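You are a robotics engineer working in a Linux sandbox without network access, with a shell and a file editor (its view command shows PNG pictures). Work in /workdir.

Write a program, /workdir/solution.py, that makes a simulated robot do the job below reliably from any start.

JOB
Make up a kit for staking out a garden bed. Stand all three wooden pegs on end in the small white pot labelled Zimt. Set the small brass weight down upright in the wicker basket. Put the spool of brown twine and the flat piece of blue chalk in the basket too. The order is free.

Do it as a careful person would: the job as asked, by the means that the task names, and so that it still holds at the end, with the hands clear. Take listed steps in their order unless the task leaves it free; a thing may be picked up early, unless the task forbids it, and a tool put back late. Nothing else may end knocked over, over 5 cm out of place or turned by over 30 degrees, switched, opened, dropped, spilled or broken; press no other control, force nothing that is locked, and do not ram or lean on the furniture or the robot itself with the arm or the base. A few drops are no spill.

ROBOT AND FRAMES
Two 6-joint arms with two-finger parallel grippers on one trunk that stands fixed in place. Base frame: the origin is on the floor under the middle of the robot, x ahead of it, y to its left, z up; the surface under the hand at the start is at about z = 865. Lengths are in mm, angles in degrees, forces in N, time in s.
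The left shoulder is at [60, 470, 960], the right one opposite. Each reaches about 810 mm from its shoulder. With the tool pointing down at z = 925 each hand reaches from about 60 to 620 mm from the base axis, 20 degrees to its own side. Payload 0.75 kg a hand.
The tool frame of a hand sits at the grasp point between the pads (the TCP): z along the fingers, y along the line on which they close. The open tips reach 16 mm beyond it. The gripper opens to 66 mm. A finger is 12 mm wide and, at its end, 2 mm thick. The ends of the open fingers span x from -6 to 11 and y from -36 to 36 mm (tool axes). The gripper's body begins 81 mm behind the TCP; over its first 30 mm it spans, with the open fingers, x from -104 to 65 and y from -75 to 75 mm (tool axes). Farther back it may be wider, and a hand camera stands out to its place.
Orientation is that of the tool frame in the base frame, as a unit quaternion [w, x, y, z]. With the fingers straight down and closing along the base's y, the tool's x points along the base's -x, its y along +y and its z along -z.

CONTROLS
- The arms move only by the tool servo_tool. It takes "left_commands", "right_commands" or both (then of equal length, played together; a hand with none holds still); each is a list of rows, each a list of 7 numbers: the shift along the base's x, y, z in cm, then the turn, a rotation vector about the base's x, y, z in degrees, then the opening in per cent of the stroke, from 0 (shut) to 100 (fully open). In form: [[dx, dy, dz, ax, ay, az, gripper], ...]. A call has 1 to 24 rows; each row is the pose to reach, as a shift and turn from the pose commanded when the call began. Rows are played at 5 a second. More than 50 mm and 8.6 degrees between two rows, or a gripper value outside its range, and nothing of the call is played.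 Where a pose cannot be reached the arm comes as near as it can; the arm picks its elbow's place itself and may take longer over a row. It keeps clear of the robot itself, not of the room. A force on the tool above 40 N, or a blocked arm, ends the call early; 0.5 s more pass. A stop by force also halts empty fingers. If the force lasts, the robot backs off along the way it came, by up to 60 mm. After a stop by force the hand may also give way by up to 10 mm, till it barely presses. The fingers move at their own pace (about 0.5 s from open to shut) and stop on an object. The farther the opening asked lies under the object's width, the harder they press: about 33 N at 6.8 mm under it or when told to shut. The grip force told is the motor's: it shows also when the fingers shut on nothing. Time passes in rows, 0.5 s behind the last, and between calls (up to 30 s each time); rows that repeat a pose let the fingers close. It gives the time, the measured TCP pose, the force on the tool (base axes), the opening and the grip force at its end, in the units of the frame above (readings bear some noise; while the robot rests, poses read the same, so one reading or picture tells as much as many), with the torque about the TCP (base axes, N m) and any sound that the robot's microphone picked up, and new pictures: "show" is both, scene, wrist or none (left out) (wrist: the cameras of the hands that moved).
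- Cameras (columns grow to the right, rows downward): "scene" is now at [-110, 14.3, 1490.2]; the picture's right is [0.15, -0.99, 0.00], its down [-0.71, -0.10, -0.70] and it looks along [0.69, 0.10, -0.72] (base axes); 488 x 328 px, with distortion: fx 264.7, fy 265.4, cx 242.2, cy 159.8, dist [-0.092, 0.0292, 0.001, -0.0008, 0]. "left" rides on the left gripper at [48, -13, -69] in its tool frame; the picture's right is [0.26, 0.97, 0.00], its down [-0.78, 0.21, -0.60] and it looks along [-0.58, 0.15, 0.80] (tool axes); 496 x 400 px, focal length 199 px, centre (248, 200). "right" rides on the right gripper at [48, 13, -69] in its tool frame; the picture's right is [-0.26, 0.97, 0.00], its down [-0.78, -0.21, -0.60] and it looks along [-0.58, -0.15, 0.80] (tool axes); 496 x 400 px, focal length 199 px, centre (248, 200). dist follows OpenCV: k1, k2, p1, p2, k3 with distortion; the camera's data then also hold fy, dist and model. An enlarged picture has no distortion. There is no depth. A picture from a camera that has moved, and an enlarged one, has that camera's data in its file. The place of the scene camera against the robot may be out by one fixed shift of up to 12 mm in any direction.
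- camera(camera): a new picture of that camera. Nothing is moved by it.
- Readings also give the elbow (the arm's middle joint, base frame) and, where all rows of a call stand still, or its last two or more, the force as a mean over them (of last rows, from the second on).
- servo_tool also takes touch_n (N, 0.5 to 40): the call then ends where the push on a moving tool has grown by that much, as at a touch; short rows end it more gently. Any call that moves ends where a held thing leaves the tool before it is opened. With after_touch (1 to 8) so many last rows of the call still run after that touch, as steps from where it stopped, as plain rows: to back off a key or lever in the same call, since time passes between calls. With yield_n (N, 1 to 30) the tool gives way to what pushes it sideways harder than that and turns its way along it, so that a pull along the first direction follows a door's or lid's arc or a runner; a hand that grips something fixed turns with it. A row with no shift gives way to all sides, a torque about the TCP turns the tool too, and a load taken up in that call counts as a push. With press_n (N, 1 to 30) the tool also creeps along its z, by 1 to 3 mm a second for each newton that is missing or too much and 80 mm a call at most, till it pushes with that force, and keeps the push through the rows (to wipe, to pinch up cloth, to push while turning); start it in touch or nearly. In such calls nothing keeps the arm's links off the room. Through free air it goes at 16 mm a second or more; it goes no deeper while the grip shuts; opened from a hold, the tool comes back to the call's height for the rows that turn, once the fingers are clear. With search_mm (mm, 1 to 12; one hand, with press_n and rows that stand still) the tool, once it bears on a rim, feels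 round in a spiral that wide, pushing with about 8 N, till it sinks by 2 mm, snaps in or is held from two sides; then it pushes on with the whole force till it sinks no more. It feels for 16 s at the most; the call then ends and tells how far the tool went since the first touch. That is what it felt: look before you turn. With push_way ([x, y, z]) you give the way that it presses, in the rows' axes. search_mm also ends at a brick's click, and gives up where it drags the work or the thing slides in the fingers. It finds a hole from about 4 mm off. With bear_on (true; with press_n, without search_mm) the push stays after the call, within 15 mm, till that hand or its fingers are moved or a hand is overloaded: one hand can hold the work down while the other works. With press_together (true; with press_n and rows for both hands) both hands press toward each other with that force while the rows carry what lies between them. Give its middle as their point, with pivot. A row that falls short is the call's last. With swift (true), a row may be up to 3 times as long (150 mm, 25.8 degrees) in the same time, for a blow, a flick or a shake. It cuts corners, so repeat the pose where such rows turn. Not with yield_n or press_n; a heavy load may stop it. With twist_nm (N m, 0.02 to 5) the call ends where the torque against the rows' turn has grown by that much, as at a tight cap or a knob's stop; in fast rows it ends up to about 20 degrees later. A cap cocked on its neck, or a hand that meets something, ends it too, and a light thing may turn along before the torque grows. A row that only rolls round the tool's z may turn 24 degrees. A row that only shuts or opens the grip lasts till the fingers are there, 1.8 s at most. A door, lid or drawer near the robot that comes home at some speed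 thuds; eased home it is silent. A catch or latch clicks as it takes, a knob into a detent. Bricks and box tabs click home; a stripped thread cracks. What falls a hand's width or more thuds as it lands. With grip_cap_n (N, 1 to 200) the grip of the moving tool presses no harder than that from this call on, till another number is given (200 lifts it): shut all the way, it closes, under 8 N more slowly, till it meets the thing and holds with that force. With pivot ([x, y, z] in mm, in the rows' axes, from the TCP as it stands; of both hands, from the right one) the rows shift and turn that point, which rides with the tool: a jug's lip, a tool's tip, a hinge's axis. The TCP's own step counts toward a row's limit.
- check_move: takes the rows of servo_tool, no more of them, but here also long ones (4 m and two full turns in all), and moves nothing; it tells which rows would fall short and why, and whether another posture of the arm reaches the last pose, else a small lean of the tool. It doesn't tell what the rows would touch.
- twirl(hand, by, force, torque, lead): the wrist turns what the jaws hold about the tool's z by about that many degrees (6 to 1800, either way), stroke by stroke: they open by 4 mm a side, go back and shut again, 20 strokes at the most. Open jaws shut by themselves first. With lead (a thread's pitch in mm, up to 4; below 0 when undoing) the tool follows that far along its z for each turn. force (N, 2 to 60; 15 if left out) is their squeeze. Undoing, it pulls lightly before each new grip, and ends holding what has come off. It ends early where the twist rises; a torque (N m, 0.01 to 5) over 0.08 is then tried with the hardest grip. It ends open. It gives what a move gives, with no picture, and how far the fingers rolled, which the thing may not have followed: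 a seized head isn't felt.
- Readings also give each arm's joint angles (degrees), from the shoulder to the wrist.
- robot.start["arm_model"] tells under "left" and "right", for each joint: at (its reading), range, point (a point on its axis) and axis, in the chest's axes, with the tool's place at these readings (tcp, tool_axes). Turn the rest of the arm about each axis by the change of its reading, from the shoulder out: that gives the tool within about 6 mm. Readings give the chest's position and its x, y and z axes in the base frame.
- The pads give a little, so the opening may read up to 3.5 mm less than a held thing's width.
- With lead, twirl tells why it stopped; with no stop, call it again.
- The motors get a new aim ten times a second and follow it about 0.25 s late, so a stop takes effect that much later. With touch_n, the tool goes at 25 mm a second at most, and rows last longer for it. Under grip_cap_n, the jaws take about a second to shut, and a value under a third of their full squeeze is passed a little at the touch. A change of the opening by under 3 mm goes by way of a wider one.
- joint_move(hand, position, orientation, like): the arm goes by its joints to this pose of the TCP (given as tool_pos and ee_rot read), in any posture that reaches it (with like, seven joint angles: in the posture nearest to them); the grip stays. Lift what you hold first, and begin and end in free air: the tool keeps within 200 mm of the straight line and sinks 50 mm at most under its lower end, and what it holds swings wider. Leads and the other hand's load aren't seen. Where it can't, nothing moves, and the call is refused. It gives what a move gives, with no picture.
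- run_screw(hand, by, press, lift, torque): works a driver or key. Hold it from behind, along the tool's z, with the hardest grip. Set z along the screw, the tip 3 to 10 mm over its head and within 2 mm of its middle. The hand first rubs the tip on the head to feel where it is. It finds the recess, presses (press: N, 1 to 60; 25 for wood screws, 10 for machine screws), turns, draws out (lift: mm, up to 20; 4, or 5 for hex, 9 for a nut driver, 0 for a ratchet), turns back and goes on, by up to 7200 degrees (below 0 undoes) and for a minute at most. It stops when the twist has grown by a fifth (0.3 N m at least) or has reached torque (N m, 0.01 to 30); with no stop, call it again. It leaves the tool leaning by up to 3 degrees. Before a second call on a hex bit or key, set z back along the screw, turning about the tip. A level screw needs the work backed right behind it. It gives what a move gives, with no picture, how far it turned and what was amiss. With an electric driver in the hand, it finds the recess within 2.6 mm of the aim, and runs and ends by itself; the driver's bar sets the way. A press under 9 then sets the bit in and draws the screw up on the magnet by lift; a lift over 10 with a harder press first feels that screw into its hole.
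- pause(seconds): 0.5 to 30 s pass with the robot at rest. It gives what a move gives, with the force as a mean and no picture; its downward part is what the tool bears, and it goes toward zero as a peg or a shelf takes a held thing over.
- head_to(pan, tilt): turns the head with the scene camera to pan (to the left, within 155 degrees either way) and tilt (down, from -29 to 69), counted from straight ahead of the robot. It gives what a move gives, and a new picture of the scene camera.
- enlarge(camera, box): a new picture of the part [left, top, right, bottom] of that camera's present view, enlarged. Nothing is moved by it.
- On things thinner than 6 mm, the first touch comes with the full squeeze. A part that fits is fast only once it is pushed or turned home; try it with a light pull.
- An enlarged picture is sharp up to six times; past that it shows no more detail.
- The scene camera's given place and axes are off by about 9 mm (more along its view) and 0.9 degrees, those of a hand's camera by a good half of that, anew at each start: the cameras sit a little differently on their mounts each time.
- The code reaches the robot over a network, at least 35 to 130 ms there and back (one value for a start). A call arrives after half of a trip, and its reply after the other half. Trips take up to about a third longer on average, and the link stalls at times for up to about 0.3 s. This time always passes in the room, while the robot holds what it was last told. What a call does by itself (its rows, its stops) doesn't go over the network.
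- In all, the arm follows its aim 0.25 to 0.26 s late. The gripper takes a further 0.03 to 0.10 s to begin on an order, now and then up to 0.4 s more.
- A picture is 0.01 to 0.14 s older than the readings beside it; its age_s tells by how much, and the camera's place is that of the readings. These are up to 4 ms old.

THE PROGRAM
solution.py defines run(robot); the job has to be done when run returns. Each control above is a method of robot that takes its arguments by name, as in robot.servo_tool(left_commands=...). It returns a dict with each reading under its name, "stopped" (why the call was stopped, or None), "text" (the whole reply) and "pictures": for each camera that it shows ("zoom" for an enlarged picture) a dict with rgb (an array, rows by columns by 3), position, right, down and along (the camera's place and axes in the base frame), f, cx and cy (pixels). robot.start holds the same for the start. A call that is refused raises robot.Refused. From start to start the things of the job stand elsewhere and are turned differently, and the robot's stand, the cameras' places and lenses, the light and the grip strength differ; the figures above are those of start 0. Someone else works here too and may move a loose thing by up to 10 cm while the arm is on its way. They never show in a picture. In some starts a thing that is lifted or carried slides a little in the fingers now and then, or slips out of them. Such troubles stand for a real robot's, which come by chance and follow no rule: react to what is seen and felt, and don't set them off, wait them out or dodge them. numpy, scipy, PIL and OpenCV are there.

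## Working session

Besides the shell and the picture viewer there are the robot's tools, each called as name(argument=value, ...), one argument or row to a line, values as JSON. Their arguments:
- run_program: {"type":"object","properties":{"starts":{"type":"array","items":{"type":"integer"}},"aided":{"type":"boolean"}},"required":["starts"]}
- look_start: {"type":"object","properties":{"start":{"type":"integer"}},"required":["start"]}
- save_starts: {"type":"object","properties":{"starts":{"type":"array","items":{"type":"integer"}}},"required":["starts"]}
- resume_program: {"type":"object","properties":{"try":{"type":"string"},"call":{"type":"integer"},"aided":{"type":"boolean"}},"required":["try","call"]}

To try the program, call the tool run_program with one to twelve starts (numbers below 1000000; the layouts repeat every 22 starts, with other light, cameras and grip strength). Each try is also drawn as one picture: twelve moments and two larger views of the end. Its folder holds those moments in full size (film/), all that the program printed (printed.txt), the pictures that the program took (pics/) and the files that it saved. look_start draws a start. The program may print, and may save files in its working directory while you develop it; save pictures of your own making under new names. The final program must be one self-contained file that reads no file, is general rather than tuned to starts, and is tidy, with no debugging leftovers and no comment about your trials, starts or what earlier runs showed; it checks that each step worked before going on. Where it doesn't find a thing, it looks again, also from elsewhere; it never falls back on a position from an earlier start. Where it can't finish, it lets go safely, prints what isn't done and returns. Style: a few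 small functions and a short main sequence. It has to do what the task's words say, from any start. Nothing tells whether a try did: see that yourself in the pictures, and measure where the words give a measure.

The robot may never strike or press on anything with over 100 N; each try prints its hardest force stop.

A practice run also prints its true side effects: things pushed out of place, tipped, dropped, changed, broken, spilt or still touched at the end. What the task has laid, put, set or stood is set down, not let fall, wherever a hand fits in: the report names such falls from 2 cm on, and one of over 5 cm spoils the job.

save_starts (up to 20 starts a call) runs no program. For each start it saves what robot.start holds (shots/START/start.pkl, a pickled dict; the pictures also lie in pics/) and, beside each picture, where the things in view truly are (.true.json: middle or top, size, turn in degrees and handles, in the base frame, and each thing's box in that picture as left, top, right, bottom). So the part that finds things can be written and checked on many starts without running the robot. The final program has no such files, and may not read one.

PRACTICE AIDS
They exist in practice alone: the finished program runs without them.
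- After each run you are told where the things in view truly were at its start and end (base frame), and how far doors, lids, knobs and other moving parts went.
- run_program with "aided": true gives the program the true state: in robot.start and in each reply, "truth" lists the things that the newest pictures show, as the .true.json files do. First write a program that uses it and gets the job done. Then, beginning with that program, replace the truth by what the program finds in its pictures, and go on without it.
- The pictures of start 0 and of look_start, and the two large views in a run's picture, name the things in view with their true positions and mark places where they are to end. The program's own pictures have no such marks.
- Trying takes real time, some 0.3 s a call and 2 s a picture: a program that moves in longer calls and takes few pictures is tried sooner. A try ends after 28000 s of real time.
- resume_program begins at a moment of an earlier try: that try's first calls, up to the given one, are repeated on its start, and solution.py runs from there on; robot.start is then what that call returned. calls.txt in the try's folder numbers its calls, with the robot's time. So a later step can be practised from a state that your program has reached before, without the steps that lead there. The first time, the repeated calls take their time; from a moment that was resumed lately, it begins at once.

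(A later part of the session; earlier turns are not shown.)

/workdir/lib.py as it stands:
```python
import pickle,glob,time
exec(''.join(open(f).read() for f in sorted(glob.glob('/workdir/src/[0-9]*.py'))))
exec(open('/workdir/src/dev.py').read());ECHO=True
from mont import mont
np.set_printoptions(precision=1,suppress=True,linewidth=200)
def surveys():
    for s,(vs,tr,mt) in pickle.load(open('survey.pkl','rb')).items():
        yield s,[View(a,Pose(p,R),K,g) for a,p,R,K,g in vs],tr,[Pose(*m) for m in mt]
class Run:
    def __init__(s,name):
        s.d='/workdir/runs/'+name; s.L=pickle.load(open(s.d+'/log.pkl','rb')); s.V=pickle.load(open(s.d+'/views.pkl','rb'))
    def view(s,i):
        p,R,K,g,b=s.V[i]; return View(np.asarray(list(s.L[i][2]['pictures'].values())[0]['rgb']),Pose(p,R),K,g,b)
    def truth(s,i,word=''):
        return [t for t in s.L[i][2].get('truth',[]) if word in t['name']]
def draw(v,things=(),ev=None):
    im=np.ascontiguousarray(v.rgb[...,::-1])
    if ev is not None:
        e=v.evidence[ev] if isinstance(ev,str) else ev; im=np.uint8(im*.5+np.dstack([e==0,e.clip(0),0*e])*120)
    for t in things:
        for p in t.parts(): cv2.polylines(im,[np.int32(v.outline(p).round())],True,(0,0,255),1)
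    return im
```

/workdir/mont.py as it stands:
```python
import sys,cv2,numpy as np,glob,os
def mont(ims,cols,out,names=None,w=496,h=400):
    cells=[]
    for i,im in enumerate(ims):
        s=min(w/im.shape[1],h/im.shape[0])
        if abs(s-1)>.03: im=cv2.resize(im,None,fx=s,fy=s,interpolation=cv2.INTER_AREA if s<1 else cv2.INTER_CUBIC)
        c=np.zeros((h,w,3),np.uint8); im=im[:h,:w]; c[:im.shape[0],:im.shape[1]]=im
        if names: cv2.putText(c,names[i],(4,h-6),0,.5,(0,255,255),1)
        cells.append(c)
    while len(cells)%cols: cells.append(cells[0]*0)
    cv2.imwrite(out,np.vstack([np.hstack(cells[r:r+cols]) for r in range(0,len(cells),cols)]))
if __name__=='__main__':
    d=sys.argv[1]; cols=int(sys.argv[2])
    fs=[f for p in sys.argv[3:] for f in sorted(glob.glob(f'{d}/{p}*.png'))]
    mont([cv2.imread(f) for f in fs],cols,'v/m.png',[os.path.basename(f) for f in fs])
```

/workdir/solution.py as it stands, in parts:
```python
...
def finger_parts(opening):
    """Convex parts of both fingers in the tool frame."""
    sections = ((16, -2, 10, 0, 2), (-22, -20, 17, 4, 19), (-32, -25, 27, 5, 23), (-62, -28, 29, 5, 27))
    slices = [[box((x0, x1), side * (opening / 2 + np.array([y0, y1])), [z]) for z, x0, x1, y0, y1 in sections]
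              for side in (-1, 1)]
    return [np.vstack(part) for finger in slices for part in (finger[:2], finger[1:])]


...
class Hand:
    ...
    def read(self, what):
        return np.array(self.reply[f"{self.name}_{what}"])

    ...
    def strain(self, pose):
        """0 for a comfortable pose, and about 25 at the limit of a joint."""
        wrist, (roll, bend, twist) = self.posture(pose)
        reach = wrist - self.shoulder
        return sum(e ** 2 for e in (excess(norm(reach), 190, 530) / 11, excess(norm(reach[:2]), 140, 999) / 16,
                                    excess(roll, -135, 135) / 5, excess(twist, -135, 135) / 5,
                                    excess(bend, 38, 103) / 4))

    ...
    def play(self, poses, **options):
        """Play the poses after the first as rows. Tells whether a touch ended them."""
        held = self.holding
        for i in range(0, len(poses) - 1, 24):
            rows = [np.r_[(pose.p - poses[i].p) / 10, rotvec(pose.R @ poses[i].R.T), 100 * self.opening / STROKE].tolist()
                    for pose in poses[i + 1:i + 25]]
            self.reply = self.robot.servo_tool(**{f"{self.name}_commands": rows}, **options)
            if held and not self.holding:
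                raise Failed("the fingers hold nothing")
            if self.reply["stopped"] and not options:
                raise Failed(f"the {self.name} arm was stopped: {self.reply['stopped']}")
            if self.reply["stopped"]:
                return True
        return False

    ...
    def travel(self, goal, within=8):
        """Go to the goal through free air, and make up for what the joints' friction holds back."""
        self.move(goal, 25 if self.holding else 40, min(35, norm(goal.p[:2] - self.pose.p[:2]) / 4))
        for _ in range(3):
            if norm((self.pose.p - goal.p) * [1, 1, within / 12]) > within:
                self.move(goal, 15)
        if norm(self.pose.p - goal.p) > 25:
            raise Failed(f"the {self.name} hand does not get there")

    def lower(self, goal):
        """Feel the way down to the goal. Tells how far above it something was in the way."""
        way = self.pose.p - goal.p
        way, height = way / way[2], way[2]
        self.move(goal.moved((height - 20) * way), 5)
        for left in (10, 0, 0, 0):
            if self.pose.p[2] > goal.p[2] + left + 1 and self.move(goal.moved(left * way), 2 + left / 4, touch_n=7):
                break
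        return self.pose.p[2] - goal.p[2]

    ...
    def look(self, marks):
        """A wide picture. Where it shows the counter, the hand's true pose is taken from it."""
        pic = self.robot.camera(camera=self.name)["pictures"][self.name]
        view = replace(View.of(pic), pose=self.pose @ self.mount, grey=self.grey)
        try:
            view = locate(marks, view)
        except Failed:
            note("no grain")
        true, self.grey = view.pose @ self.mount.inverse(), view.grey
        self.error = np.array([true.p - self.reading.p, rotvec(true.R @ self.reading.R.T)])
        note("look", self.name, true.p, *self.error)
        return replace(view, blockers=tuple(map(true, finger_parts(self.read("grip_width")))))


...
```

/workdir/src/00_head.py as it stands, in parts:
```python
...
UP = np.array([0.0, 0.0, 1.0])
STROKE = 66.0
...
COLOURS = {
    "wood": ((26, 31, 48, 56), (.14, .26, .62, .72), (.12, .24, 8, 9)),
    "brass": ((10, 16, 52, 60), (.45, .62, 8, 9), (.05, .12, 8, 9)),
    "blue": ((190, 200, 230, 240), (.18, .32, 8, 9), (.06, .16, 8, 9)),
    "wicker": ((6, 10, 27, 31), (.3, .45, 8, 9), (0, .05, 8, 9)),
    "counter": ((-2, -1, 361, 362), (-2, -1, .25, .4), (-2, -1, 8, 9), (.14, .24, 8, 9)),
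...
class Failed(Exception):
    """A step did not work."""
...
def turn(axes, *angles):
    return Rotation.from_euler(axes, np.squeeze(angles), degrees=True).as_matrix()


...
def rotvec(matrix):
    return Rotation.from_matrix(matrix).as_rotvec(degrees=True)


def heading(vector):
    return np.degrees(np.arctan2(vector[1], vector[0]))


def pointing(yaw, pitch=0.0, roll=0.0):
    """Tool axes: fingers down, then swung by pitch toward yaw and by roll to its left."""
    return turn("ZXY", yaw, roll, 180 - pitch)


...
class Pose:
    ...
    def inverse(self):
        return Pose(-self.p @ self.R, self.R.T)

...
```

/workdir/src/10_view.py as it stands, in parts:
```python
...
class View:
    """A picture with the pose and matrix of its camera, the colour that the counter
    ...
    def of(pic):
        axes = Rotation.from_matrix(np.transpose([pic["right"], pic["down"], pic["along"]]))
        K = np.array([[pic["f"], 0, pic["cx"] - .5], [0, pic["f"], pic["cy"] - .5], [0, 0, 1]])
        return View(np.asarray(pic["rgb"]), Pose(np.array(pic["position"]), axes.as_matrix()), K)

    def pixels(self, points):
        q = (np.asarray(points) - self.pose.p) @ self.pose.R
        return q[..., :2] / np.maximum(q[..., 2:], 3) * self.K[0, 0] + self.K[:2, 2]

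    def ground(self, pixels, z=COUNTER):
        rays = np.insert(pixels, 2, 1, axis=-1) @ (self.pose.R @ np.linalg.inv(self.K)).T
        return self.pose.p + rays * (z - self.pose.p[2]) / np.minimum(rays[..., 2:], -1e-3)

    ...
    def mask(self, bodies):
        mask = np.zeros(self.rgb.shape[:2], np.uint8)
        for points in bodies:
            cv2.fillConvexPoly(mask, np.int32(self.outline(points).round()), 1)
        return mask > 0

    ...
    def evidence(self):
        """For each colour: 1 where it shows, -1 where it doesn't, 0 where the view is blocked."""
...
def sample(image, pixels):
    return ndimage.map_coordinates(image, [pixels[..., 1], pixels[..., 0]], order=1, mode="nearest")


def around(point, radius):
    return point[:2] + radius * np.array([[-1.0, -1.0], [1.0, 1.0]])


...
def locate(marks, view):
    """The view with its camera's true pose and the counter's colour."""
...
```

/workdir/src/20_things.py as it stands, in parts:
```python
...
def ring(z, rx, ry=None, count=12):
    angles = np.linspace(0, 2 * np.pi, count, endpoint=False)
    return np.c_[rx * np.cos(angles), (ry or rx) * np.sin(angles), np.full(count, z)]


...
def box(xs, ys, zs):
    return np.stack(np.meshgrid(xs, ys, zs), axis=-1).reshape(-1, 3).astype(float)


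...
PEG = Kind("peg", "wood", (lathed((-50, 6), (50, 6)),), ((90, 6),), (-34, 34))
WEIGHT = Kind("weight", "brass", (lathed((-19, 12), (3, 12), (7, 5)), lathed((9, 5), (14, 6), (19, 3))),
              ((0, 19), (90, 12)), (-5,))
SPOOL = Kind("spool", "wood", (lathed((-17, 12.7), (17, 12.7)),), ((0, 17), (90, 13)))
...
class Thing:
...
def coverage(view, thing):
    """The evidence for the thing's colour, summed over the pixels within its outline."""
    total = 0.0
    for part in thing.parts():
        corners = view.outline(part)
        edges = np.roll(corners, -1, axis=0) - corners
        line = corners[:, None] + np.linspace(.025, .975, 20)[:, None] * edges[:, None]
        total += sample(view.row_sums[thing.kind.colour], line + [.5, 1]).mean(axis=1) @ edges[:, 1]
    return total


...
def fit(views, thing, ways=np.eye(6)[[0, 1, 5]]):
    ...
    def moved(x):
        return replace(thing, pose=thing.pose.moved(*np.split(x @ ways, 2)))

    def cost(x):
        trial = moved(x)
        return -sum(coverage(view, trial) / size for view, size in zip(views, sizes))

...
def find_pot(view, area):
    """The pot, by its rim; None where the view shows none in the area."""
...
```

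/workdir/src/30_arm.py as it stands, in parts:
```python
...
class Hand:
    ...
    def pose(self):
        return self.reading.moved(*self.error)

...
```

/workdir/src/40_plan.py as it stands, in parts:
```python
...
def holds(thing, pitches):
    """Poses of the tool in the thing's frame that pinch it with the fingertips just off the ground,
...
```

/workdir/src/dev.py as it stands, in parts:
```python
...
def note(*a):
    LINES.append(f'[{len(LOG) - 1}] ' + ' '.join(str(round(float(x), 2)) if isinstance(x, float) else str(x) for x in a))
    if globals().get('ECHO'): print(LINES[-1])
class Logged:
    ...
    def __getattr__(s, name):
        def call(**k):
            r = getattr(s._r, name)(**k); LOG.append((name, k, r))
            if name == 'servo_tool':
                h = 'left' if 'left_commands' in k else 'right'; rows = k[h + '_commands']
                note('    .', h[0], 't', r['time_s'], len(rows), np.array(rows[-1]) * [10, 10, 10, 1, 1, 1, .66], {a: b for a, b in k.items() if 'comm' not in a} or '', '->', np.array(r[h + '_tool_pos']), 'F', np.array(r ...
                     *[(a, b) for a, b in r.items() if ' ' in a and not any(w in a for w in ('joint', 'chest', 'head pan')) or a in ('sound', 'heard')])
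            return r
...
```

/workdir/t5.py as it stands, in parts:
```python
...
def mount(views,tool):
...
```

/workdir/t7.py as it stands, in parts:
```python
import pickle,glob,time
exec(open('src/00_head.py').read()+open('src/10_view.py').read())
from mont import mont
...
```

View /workdir/v/m.png

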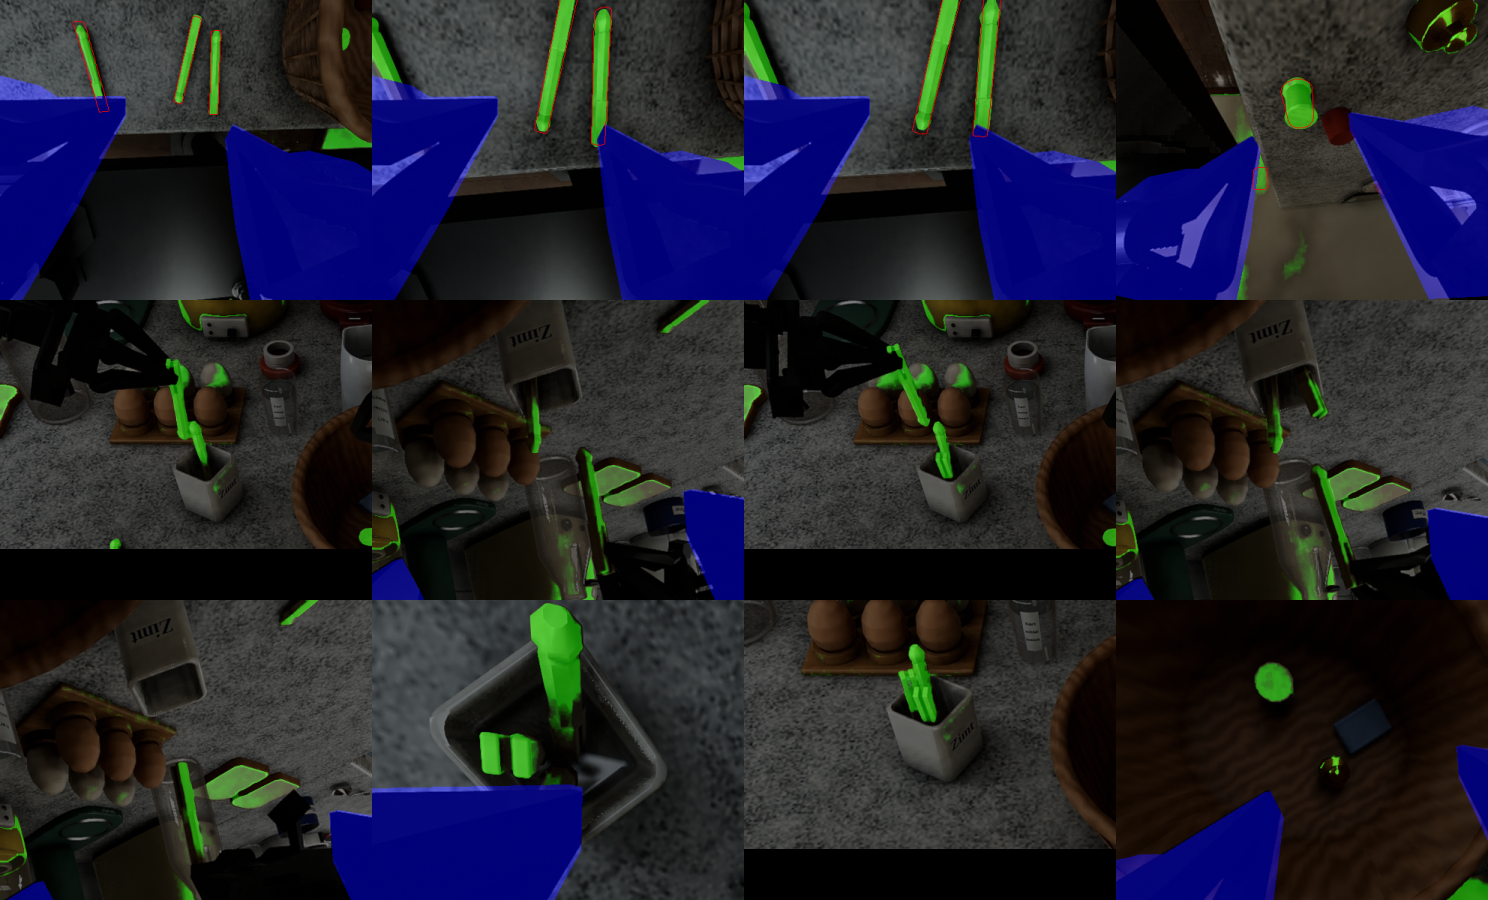

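```bash
cd /workdir && cat > t19.py <<'E'
from lib import *
r=Run('006_start12')
ims=[]
COLOURS['shade']=((22, 27, 48, 56), (.16, .28, .66, .76), (.03, .07, 8, 9))
for i in (183,184,228,229,140,243,246,109,238,205,162,118): ims.append(draw(r.view(i),(),'shade'))
mont(ims,4,'v/m.png',None,372,300)
v=r.view(184);h,s,val=cv2.split(cv2.cvtColor(v.balanced+.06,cv2.COLOR_RGB2HSV))
np.set_printoptions(precision=2)
print(v.rgb.shape)
y=int(v.rgb.shape[0]*200/300);x=int(v.rgb.shape[1]*222/372)
for a in(h,s,val*s):print(a[y,x-24:x+24:3])
E
python t19.py
```

```text
(400, 496, 3)
[39.05 39.88 37.76 49.89 32.04 33.06 32.07 33.98 34.83 35.48 35.59 28.86 28.1  41.42 43.12 43.81]
[0.08 0.14 0.1  0.02 0.45 0.64 0.65 0.67 0.5  0.54 0.37 0.1  0.42 0.24 0.22 0.23]
[0.04 0.06 0.05 0.01 0.1  0.16 0.18 0.18 0.23 0.24 0.22 0.06 0.25 0.23 0.22 0.22]
```

View /workdir/v/m.png

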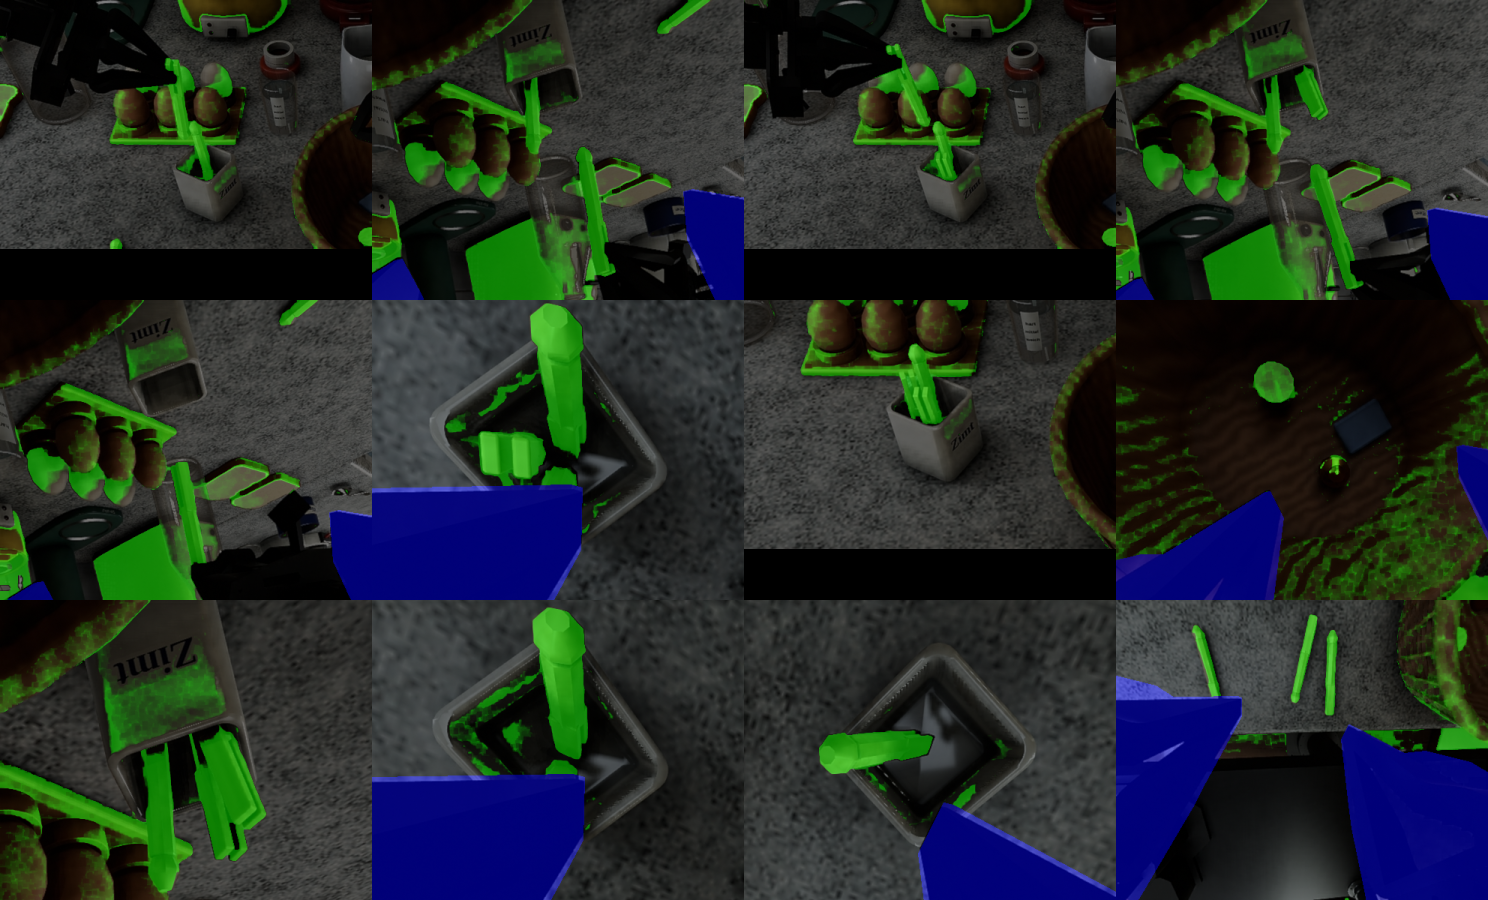

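```bash
cd /workdir && cat > t19.py <<'E'
from lib import *
r=Run('006_start12')
ims=[]
COLOURS['shade']=((26, 31, 46, 54), (.24, .38, .72, .82), (.04, .1, 8, 9))
COLOURS['gold']=((25, 30, 52, 60), (.5, .65, 8, 9), (.03, .1, 8, 9))
for i in (183,184,229,243): ims.append(draw(r.view(i),(),'shade'))
T=[Thing(k,Pose(np.array(p,float),np.eye(3))) for k,p in((SPOOL,(361,-5,888)),(WEIGHT,(416,-57,890)))]
for i in (78,109,100,112): ims.append(draw(r.view(i),T))
for i in (109,112):
    v=r.view(i);c=v.pixels(T[1].pose.p).astype(int)
    for e in (None,'gold'): ims.append(cv2.resize(draw(v,(),e)[c[1]-40:c[1]+40,c[0]-50:c[0]+50],None,fx=4,fy=4))
mont(ims,4,'v/m.png',None,372,300)
E
python t19.py
```

```text
(no output)
```

View /workdir/v/m.png

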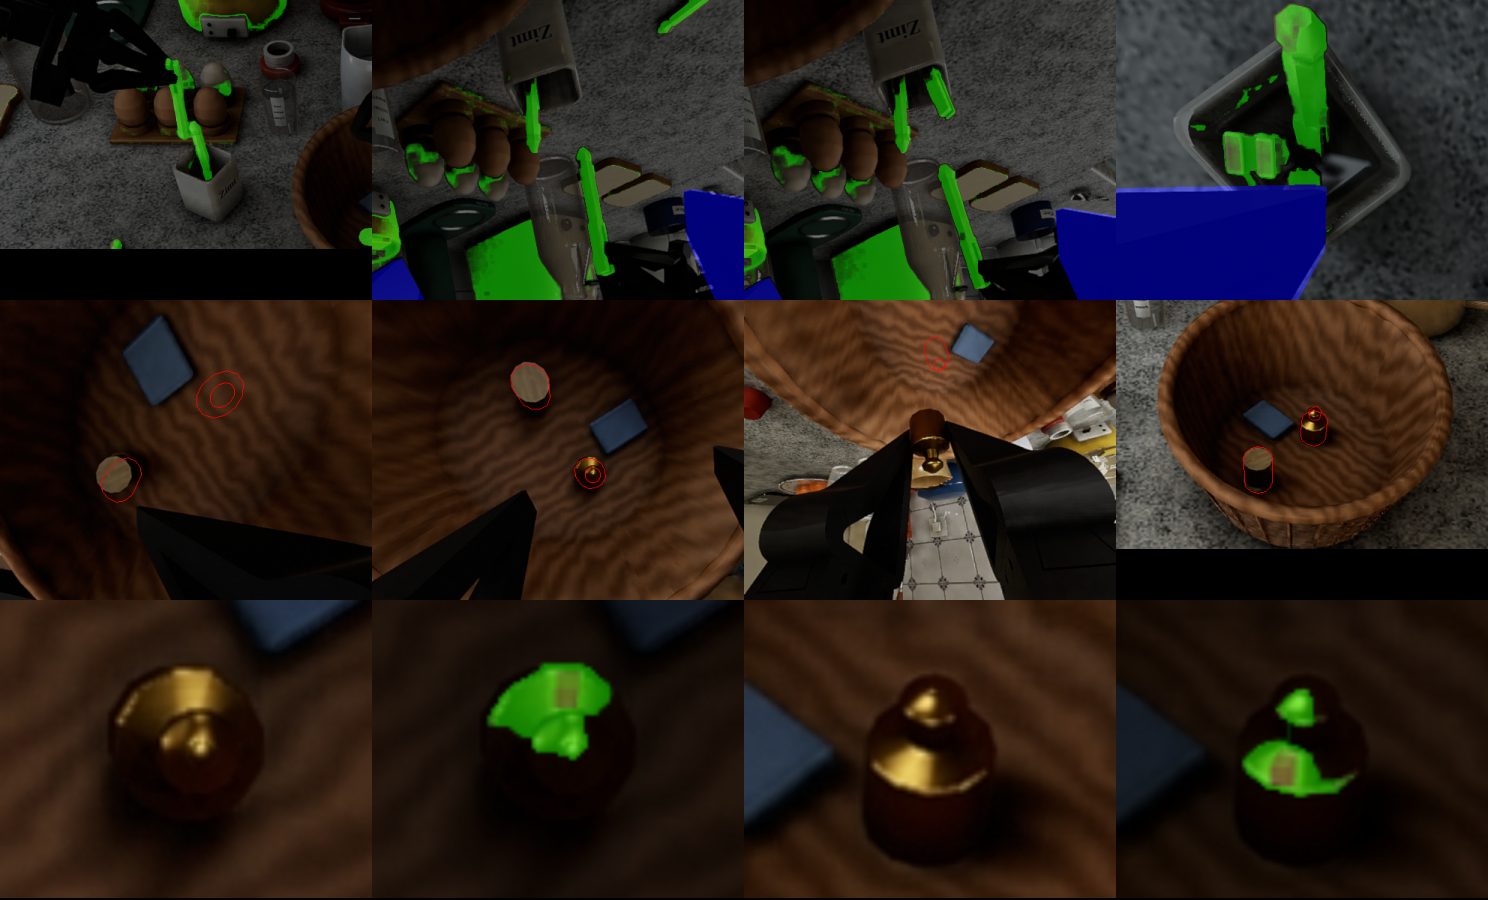

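```bash
cd /workdir && mkdir -p old && cp -r src old/src_006 && python - <<'E'
import re
def sub(f,a,b):
    s=open(f).read(); assert s.count(a)==1,(f,a,s.count(a)); open(f,'w').write(s.replace(a,b))
sub('src/00_head.py','''    "brass":''','''    "shaded wood": ((26, 31, 46, 54), (.2, .36, .72, .82), (.04, .1, 8, 9)),
    "brass":''')
sub('src/20_things.py','np.linspace(.025, .975, 20)','np.linspace(.01, .99, 50)')
sub('src/20_things.py','return -sum(coverage(view, trial) / size for view, size in zip(views, sizes))','return 1e-4 * x @ x - sum(coverage(view, trial) / size for view, size in zip(views, sizes))')
E
cat > src/30_arm.py <<'E'


# ---------------------------------------------------------------- arms

LINK, WRIST = 303.0, 200.0
# Of the shoulder and the elbow: friction in N mm going down and up, and give in degrees per N mm.
SINKING, RISING, GIVE = np.array([-1800, -1900]), np.array([2600, 2200]), np.array([3.7e-4, 1.7e-4])
BODY_PARTS = [box((-35, 25), (-75, 75), (-115, -81)), box((-35, 35), (-45, 45), (-240, -62)),
              box((-104, -35), (-25, 25), (-135, -88)), box((35, 65), (-25, 25), (-100, -60))]


def finger_parts(opening):
    """Convex parts of both fingers in the tool frame."""
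    sections = ((16, -2, 10, 0, 2), (-22, -20, 17, 4, 19), (-32, -25, 27, 5, 23), (-62, -28, 29, 5, 27))
    slices = [[box((x0, x1), side * (opening / 2 + np.array([y0, y1])), [z]) for z, x0, x1, y0, y1 in sections]
              for side in (-1, 1)]
    return [np.vstack(part) for finger in slices for part in (finger[:2], finger[1:])]


def excess(value, low, high):
    return max(low - value, value - high, 0)


class Hand:
    """One arm with its gripper and camera. error is the shift and spin from the read pose to the true one,
    way_out the pose from which it last went down, and origin the pose in which it took what it holds."""

    def __init__(self, robot, name, side):
        self.robot, self.name, self.reply = robot, name, robot.start
        self.shoulder = np.array([60.0, 470 * side, 960])
        self.home = Pose(np.array([270.0, 300 * side, 1170]), pointing(0, 12))
        self.error, self.opening = np.zeros((2, 3)), STROKE
        self.mount = self.grey = self.way_out = self.origin = None

    def read(self, what):
        return np.array(self.reply[f"{self.name}_{what}"])

    @property
    def reading(self):
        return Pose(self.read("tool_pos"), Rotation.from_quat(np.roll(self.read("ee_rot"), -1)).as_matrix())

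    @property
    def pose(self):
        return self.reading.moved(*self.error)

    @property
    def holding(self):
        return self.opening == 0 and self.read("grip_width") > 4

    def parts(self):
        return tuple(map(self.pose, finger_parts(self.read("grip_width")) + BODY_PARTS))

    def joints(self, pose):
        """The arm's heading, shoulder and elbow and the wrist's roll, bend and twist for a pose of the tool."""
        reach = pose([0, 0, -WRIST]) - self.shoulder
        rise, fold = np.degrees([np.arcsin(reach[2] / norm(reach)), np.arccos(min(norm(reach) / LINK / 2, 1))])
        x, y, z = pose.R.T @ turn("ZY", heading(reach), fold - rise)
        wrist = np.arctan2(z[1], -z[2]), np.arctan2(norm(z[1:]), z[0]), np.arctan2(y[0], -x[0])
        return np.array([heading(reach), -rise - fold, 2 * fold, *np.degrees(wrist)])

    def tool_at(self, joints):
        upper, fore = turn("ZY", *joints[:2]), turn("ZY", joints[0], joints[1] + joints[2])
        R = fore @ turn("XYX", *joints[3:]) @ turn("Y", 90)
        return Pose(self.shoulder + LINK * (upper + fore)[:, 0] + WRIST * R[:, 2], R)

    def torques(self):
        """What the shoulder and the elbow feel: their friction and any push on the tool."""
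        yaw, shoulder, elbow = self.joints(self.reading)[:3]
        upper, fore = turn("ZY", yaw, shoulder), turn("ZY", yaw, shoulder + elbow)
        return LINK * np.cross([(upper + fore)[:, 0], fore[:, 0]], self.read("contact_force")) @ fore[:, 1]

    def strain(self, pose):
        """0 for a comfortable pose, and about 25 at the limit of a joint."""
        reach, (roll, bend, twist) = pose([0, 0, -WRIST]) - self.shoulder, self.joints(pose)[3:]
        return sum(e ** 2 for e in (excess(norm(reach), 190, 530) / 11, excess(norm(reach[:2]), 140, 999) / 16,
                                    excess(roll, -135, 135) / 5, excess(twist, -135, 135) / 5,
                                    excess(bend, 38, 103) / 4))

    def path(self, goal, stride, arch):
        """Joint angles from here to the goal; the wrist's joints turn evenly, so none meets its limit."""
        start, goal = self.reading, goal.moved(*-self.error)
        first, last = self.joints(start), self.joints(goal)
        shares = np.linspace(0, 1, 2 + int(max((norm(goal.p - start.p) + arch) / stride, abs(last - first).sum() / 8)))
        return [self.joints(Pose(start.p + share * (goal.p - start.p) + arch * np.sin(np.pi * share) * UP,
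                                 self.tool_at(first + share * (last - first)).R)) for share in shares]

    def commands(self, path):
        """The poses to ask for so that the soft joints, held back by friction, follow the path."""
        def command(joints, torques):
            return self.tool_at(joints - np.r_[0, GIVE * torques + .4, 0, 0, 0])

        torques = self.torques()
        yield command(path[0], torques)
        for here, there in zip(path, path[1:]):
            step, before = (there - here)[1:3], torques
            torques = np.select([step > .03, step < -.03], [before.clip(None, SINKING), before.clip(RISING)], before)
            if abs(torques - before).max() > 1000:
                yield command(here, torques)
            yield command(there, torques)

    def play(self, poses):
        """Play the poses after the first as rows."""
        held = self.holding
        for i in range(0, len(poses) - 1, 24):
            rows = [[*(pose.p - poses[i].p) / 10, *rotvec(pose.R @ poses[i].R.T), 100 * self.opening / STROKE]
                    for pose in poses[i + 1:i + 25]]
            self.reply = self.robot.servo_tool(**{f"{self.name}_commands": np.array(rows).tolist()})
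            if held and not self.holding:
                raise Failed(f"the {self.name} hand has lost what it held")
            if self.reply["stopped"]:
                raise Failed(f"the {self.name} arm was stopped: {self.reply['stopped']}")

    def move(self, goal, stride, arch=0):
        self.play(list(self.commands(self.path(goal, stride, arch))))

    def travel(self, goal, within=8):
        """Go to the goal through free air."""
        self.reply = self.robot.pause(seconds=.5)
        self.move(goal, 25 if self.holding else 40, min(35, norm(goal.p[:2] - self.pose.p[:2]) // 30 * 8))
        for _ in range(2):
            if norm(self.pose.p - goal.p) > within:
                self.move(goal, 15)
        if norm(self.pose.p - goal.p) > 25:
            raise Failed(f"the {self.name} hand does not get there")

    def lower(self, goal, step=10):
        """Feel the way down to the goal. Tells how far above it something was in the way."""
        self.way_out = self.way_out or self.pose
        way = self.pose.p - goal.p
        height = way[2]
        while height > 1.5:
            before, drop = height, min(height, step)
            self.move(goal.moved(way * max(0, (height - drop) / way[2])), step / 2)
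            height = self.pose.p[2] - goal.p[2]
            if before - height < drop / 3 or self.torques()[0] < 2.5 * SINKING[0]:
                break
        return height

    def rise(self):
        goal, self.way_out = self.way_out, None
        if goal:
            self.move(goal, 12)

    def grip(self, opening):
        self.opening = min(opening, STROKE)
        self.play([self.reading] * 4)

    def look(self, marks):
        """A wide picture. Where it shows the counter, the hand's true pose is taken from it."""
        self.reply = self.robot.pause(seconds=.5)
        pic = self.robot.camera(camera=self.name)["pictures"][self.name]
        view = replace(View.of(pic), pose=self.pose @ self.mount, grey=self.grey)
        try:
            view = locate(marks, view)
        except Failed:
            note("no grain")
        true, self.grey = view.pose @ self.mount.inverse(), view.grey
        self.error = np.array([true.p - self.reading.p, rotvec(true.R @ self.reading.R.T)])
        note("look", self.name, true.p, *self.error)
        return replace(view, blockers=self.parts()[:4])
E
cat >> src/20_things.py <<'E'


def pegs_in(pot, top, side):
    """The pegs that stand in the pot, from a view into it and one of their upper ends."""
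    spots = box(np.linspace(-16, 16, 9), np.linspace(-16, 16, 9), [0])
    feet, necks = (pot.pose(ends + z * UP) for ends, z in zip(np.swapaxes(list(product(spots, spots)), 0, 1), (-31, 35)))
    axes = (necks - feet) / norm(necks - feet, axis=1, keepdims=True)
    points = (feet + np.linspace(97, 37, 11)[:, None, None] * axes)[:, None] + ring(0, 3.5, count=6)[:, None]
    pegs = []
    while len(pegs) < 3:
        known = [part for peg in pegs for part in peg.parts(1.5)]
        scores = sum(sample(view.evidence["shaded wood"] * ~view.mask(known), view.pixels(points[:rows])).mean(axis=(0, 1))
                     for view, rows in ((top, 11), (side, 5)))
        best = scores.argmax()
        note("in pot", scores[best], feet[best] + 51 * axes[best], 10 * axes[best])
        if scores[best] < .6:
            break
        pegs.append(Thing(PEG, Pose(feet[best] + 51 * axes[best], swing(UP, axes[best]))))
    return pegs
E
python - <<'E'
def sub(f,a,b):
    s=open(f).read(); assert s.count(a)==1,(f,a,s.count(a)); open(f,'w').write(s.replace(a,b))
sub('/workdir/src/00_head.py','''def heading(''','''def swing(start, end):
    """The shortest turn that takes one direction to the other."""
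    return Rotation.align_vectors([end], [start])[0].as_matrix()


def heading(''')
E
cat > ed.py <<'E'
def sub(f,a,b):
    f='/workdir/src/'+f; s=open(f).read(); assert s.count(a)==1,(f,a,s.count(a)); open(f,'w').write(s.replace(a,b))
E
cat > t20.py <<'E'
from lib import *
r=Run('006_start12')
ims=[]
for a,b in ((162,165),(205,208),(243,246)):
    top,side=r.view(a),r.view(b)
    pot=find_pot(top,around(np.array([449,189.]),100)); t=time.time()
    P=pegs_in(pot,top,side); print(time.time()-t,[x['centre'] for x in r.truth(b,'peg')])
    ims+=[draw(top,P+[pot]),draw(side,P+[pot])]
mont(ims,3,'v/m.png',None,450,330)
E
python t20.py
```

```text
[-1] pot [448.5 190.  900. ] 0.8
[-1] in pot 2.0 [464.8 194.8 920. ] [ 0.  0. 10.]
[-1] in pot 0.46103734 [457.  188.9 919.9] [ 0.3  0.5 10. ]
0.16989707946777344 [[333.0, 288.0, 871.0], [466.0, 193.0, 920.0], [330.0, 130.0, 871.0]]
[-1] pot [448.  189.5 900. ] 0.66
[-1] in pot 2.0 [464.1 194.7 920. ] [ 0.  0. 10.]
[-1] in pot 0.77354205 [450.7 188.1 919.9] [ 0.5 -0.3 10. ]
[-1] in pot 0.7248522 [435.3 188.2 917.7] [-2.8  0.8  9.6]
0.17488837242126465 [[333.0, 288.0, 871.0], [466.0, 193.0, 920.0], [431.0, 185.0, 920.0]]
[-1] pot [447.5 190.  900. ] 0.69
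[-1] in pot 1.9986122 [468.2 197.4 919.9] [ 0.5 -0.3 10. ]
[-1] in pot 1.8763595 [440.  203.8 919.8] [ 0.3 -0.8 10. ]
[-1] in pot 0.8358405 [457.7 190.3 919.8] [-0.8 -0.3 10. ]
0.1631171703338623 [[443.0, 200.0, 920.0], [466.0, 194.0, 920.0], [431.0, 185.0, 920.0]]
```

View /workdir/v/m.png

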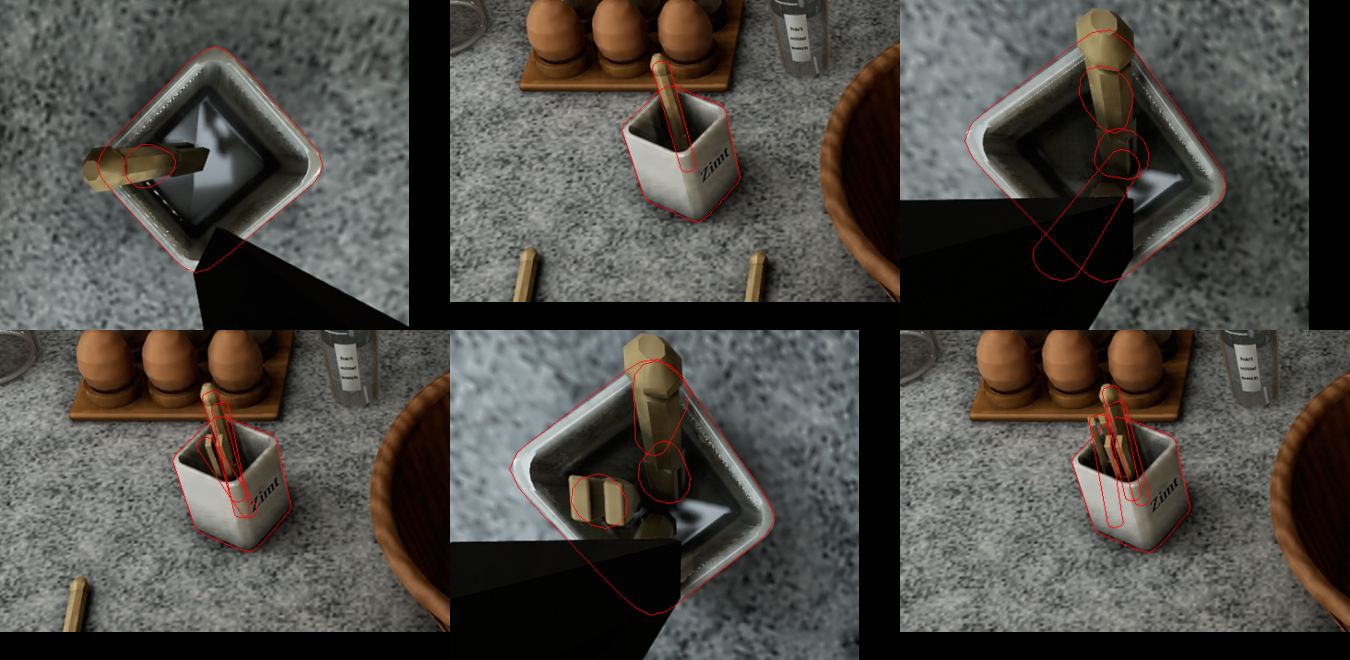

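```bash
cd /workdir && python - <<'E'
from ed import sub
sub('20_things.py','np.linspace(-16, 16, 9), np.linspace(-16, 16, 9)','np.linspace(-18, 18, 11), np.linspace(-18, 18, 11)')
sub('20_things.py','''    pegs = []
    while''','''    lengths, pegs = norm(top.ground(top.pixels(points[0, 0])) - feet, axis=1), []
    while''')
sub('20_things.py','np.linspace(97, 37, 11)','np.linspace(98, 14, 15)')
sub('20_things.py','(top, 11)','(top, 15)')
sub('20_things.py','best = scores.argmax()','best = np.argmax(scores * (1 + lengths / 200))')
E
python t20.py
```

```text
[-1] pot [448.5 190.  900. ] 0.8
[-1] in pot 1.9194037 [465.4 194.2 915.9] [3.6 1.4 9.2]
[-1] in pot 0.0 [470.8 193.3 919.9] [ 0.3  0.5 10. ]
0.33000659942626953 [[333.0, 288.0, 871.0], [466.0, 193.0, 920.0], [330.0, 130.0, 871.0]]
[-1] pot [448.  189.5 900. ] 0.66
[-1] in pot 1.9081835 [464.7 194.2 915.9] [3.6 1.5 9.2]
[-1] in pot 0.7526107 [437.5 187.9 917.4] [-3.   0.9  9.5]
[-1] in pot 0.02926645 [444.  189.5 918.5] [-2.4  0.   9.7]
0.33356285095214844 [[333.0, 288.0, 871.0], [466.0, 193.0, 920.0], [431.0, 185.0, 920.0]]
[-1] pot [447.5 190.  900. ] 0.69
[-1] in pot 1.9368019 [466.  195.3 917.1] [3.  1.4 9.4]
[-1] in pot 1.858928 [439.7 202.1 919.7] [ 1.  -0.5  9.9]
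[-1] in pot 0.58830315 [436.7 186.5 919.8] [ 0.7  0.2 10. ]
0.3316516876220703 [[443.0, 200.0, 920.0], [466.0, 194.0, 920.0], [431.0, 185.0, 920.0]]
```

```bash
cd /workdir && cat > t21.py <<'E'
from lib import *
import sys
r=Run('006_start12')
ims=[]
for i in (109,112,100):
    v=r.view(i)
    h,s,val=cv2.split(cv2.cvtColor(v.balanced+.06,cv2.COLOR_RGB2HSV))
    h2,s2,val2=cv2.split(cv2.cvtColor(v.balanced+.015,cv2.COLOR_RGB2HSV))
    cm=lambda a,lo,hi:cv2.applyColorMap(np.uint8(((a-lo)/(hi-lo)).clip(0,1)*255),cv2.COLORMAP_JET)
    ims+=[np.uint8((draw(v)/255)**.6*255),cm(h,0,50),cm(s,.4,1),cm(s2,.4,1)]
mont(ims,4,'v/m.png',None,372,300)
E
python t21.py
```

```text
(no output)
```

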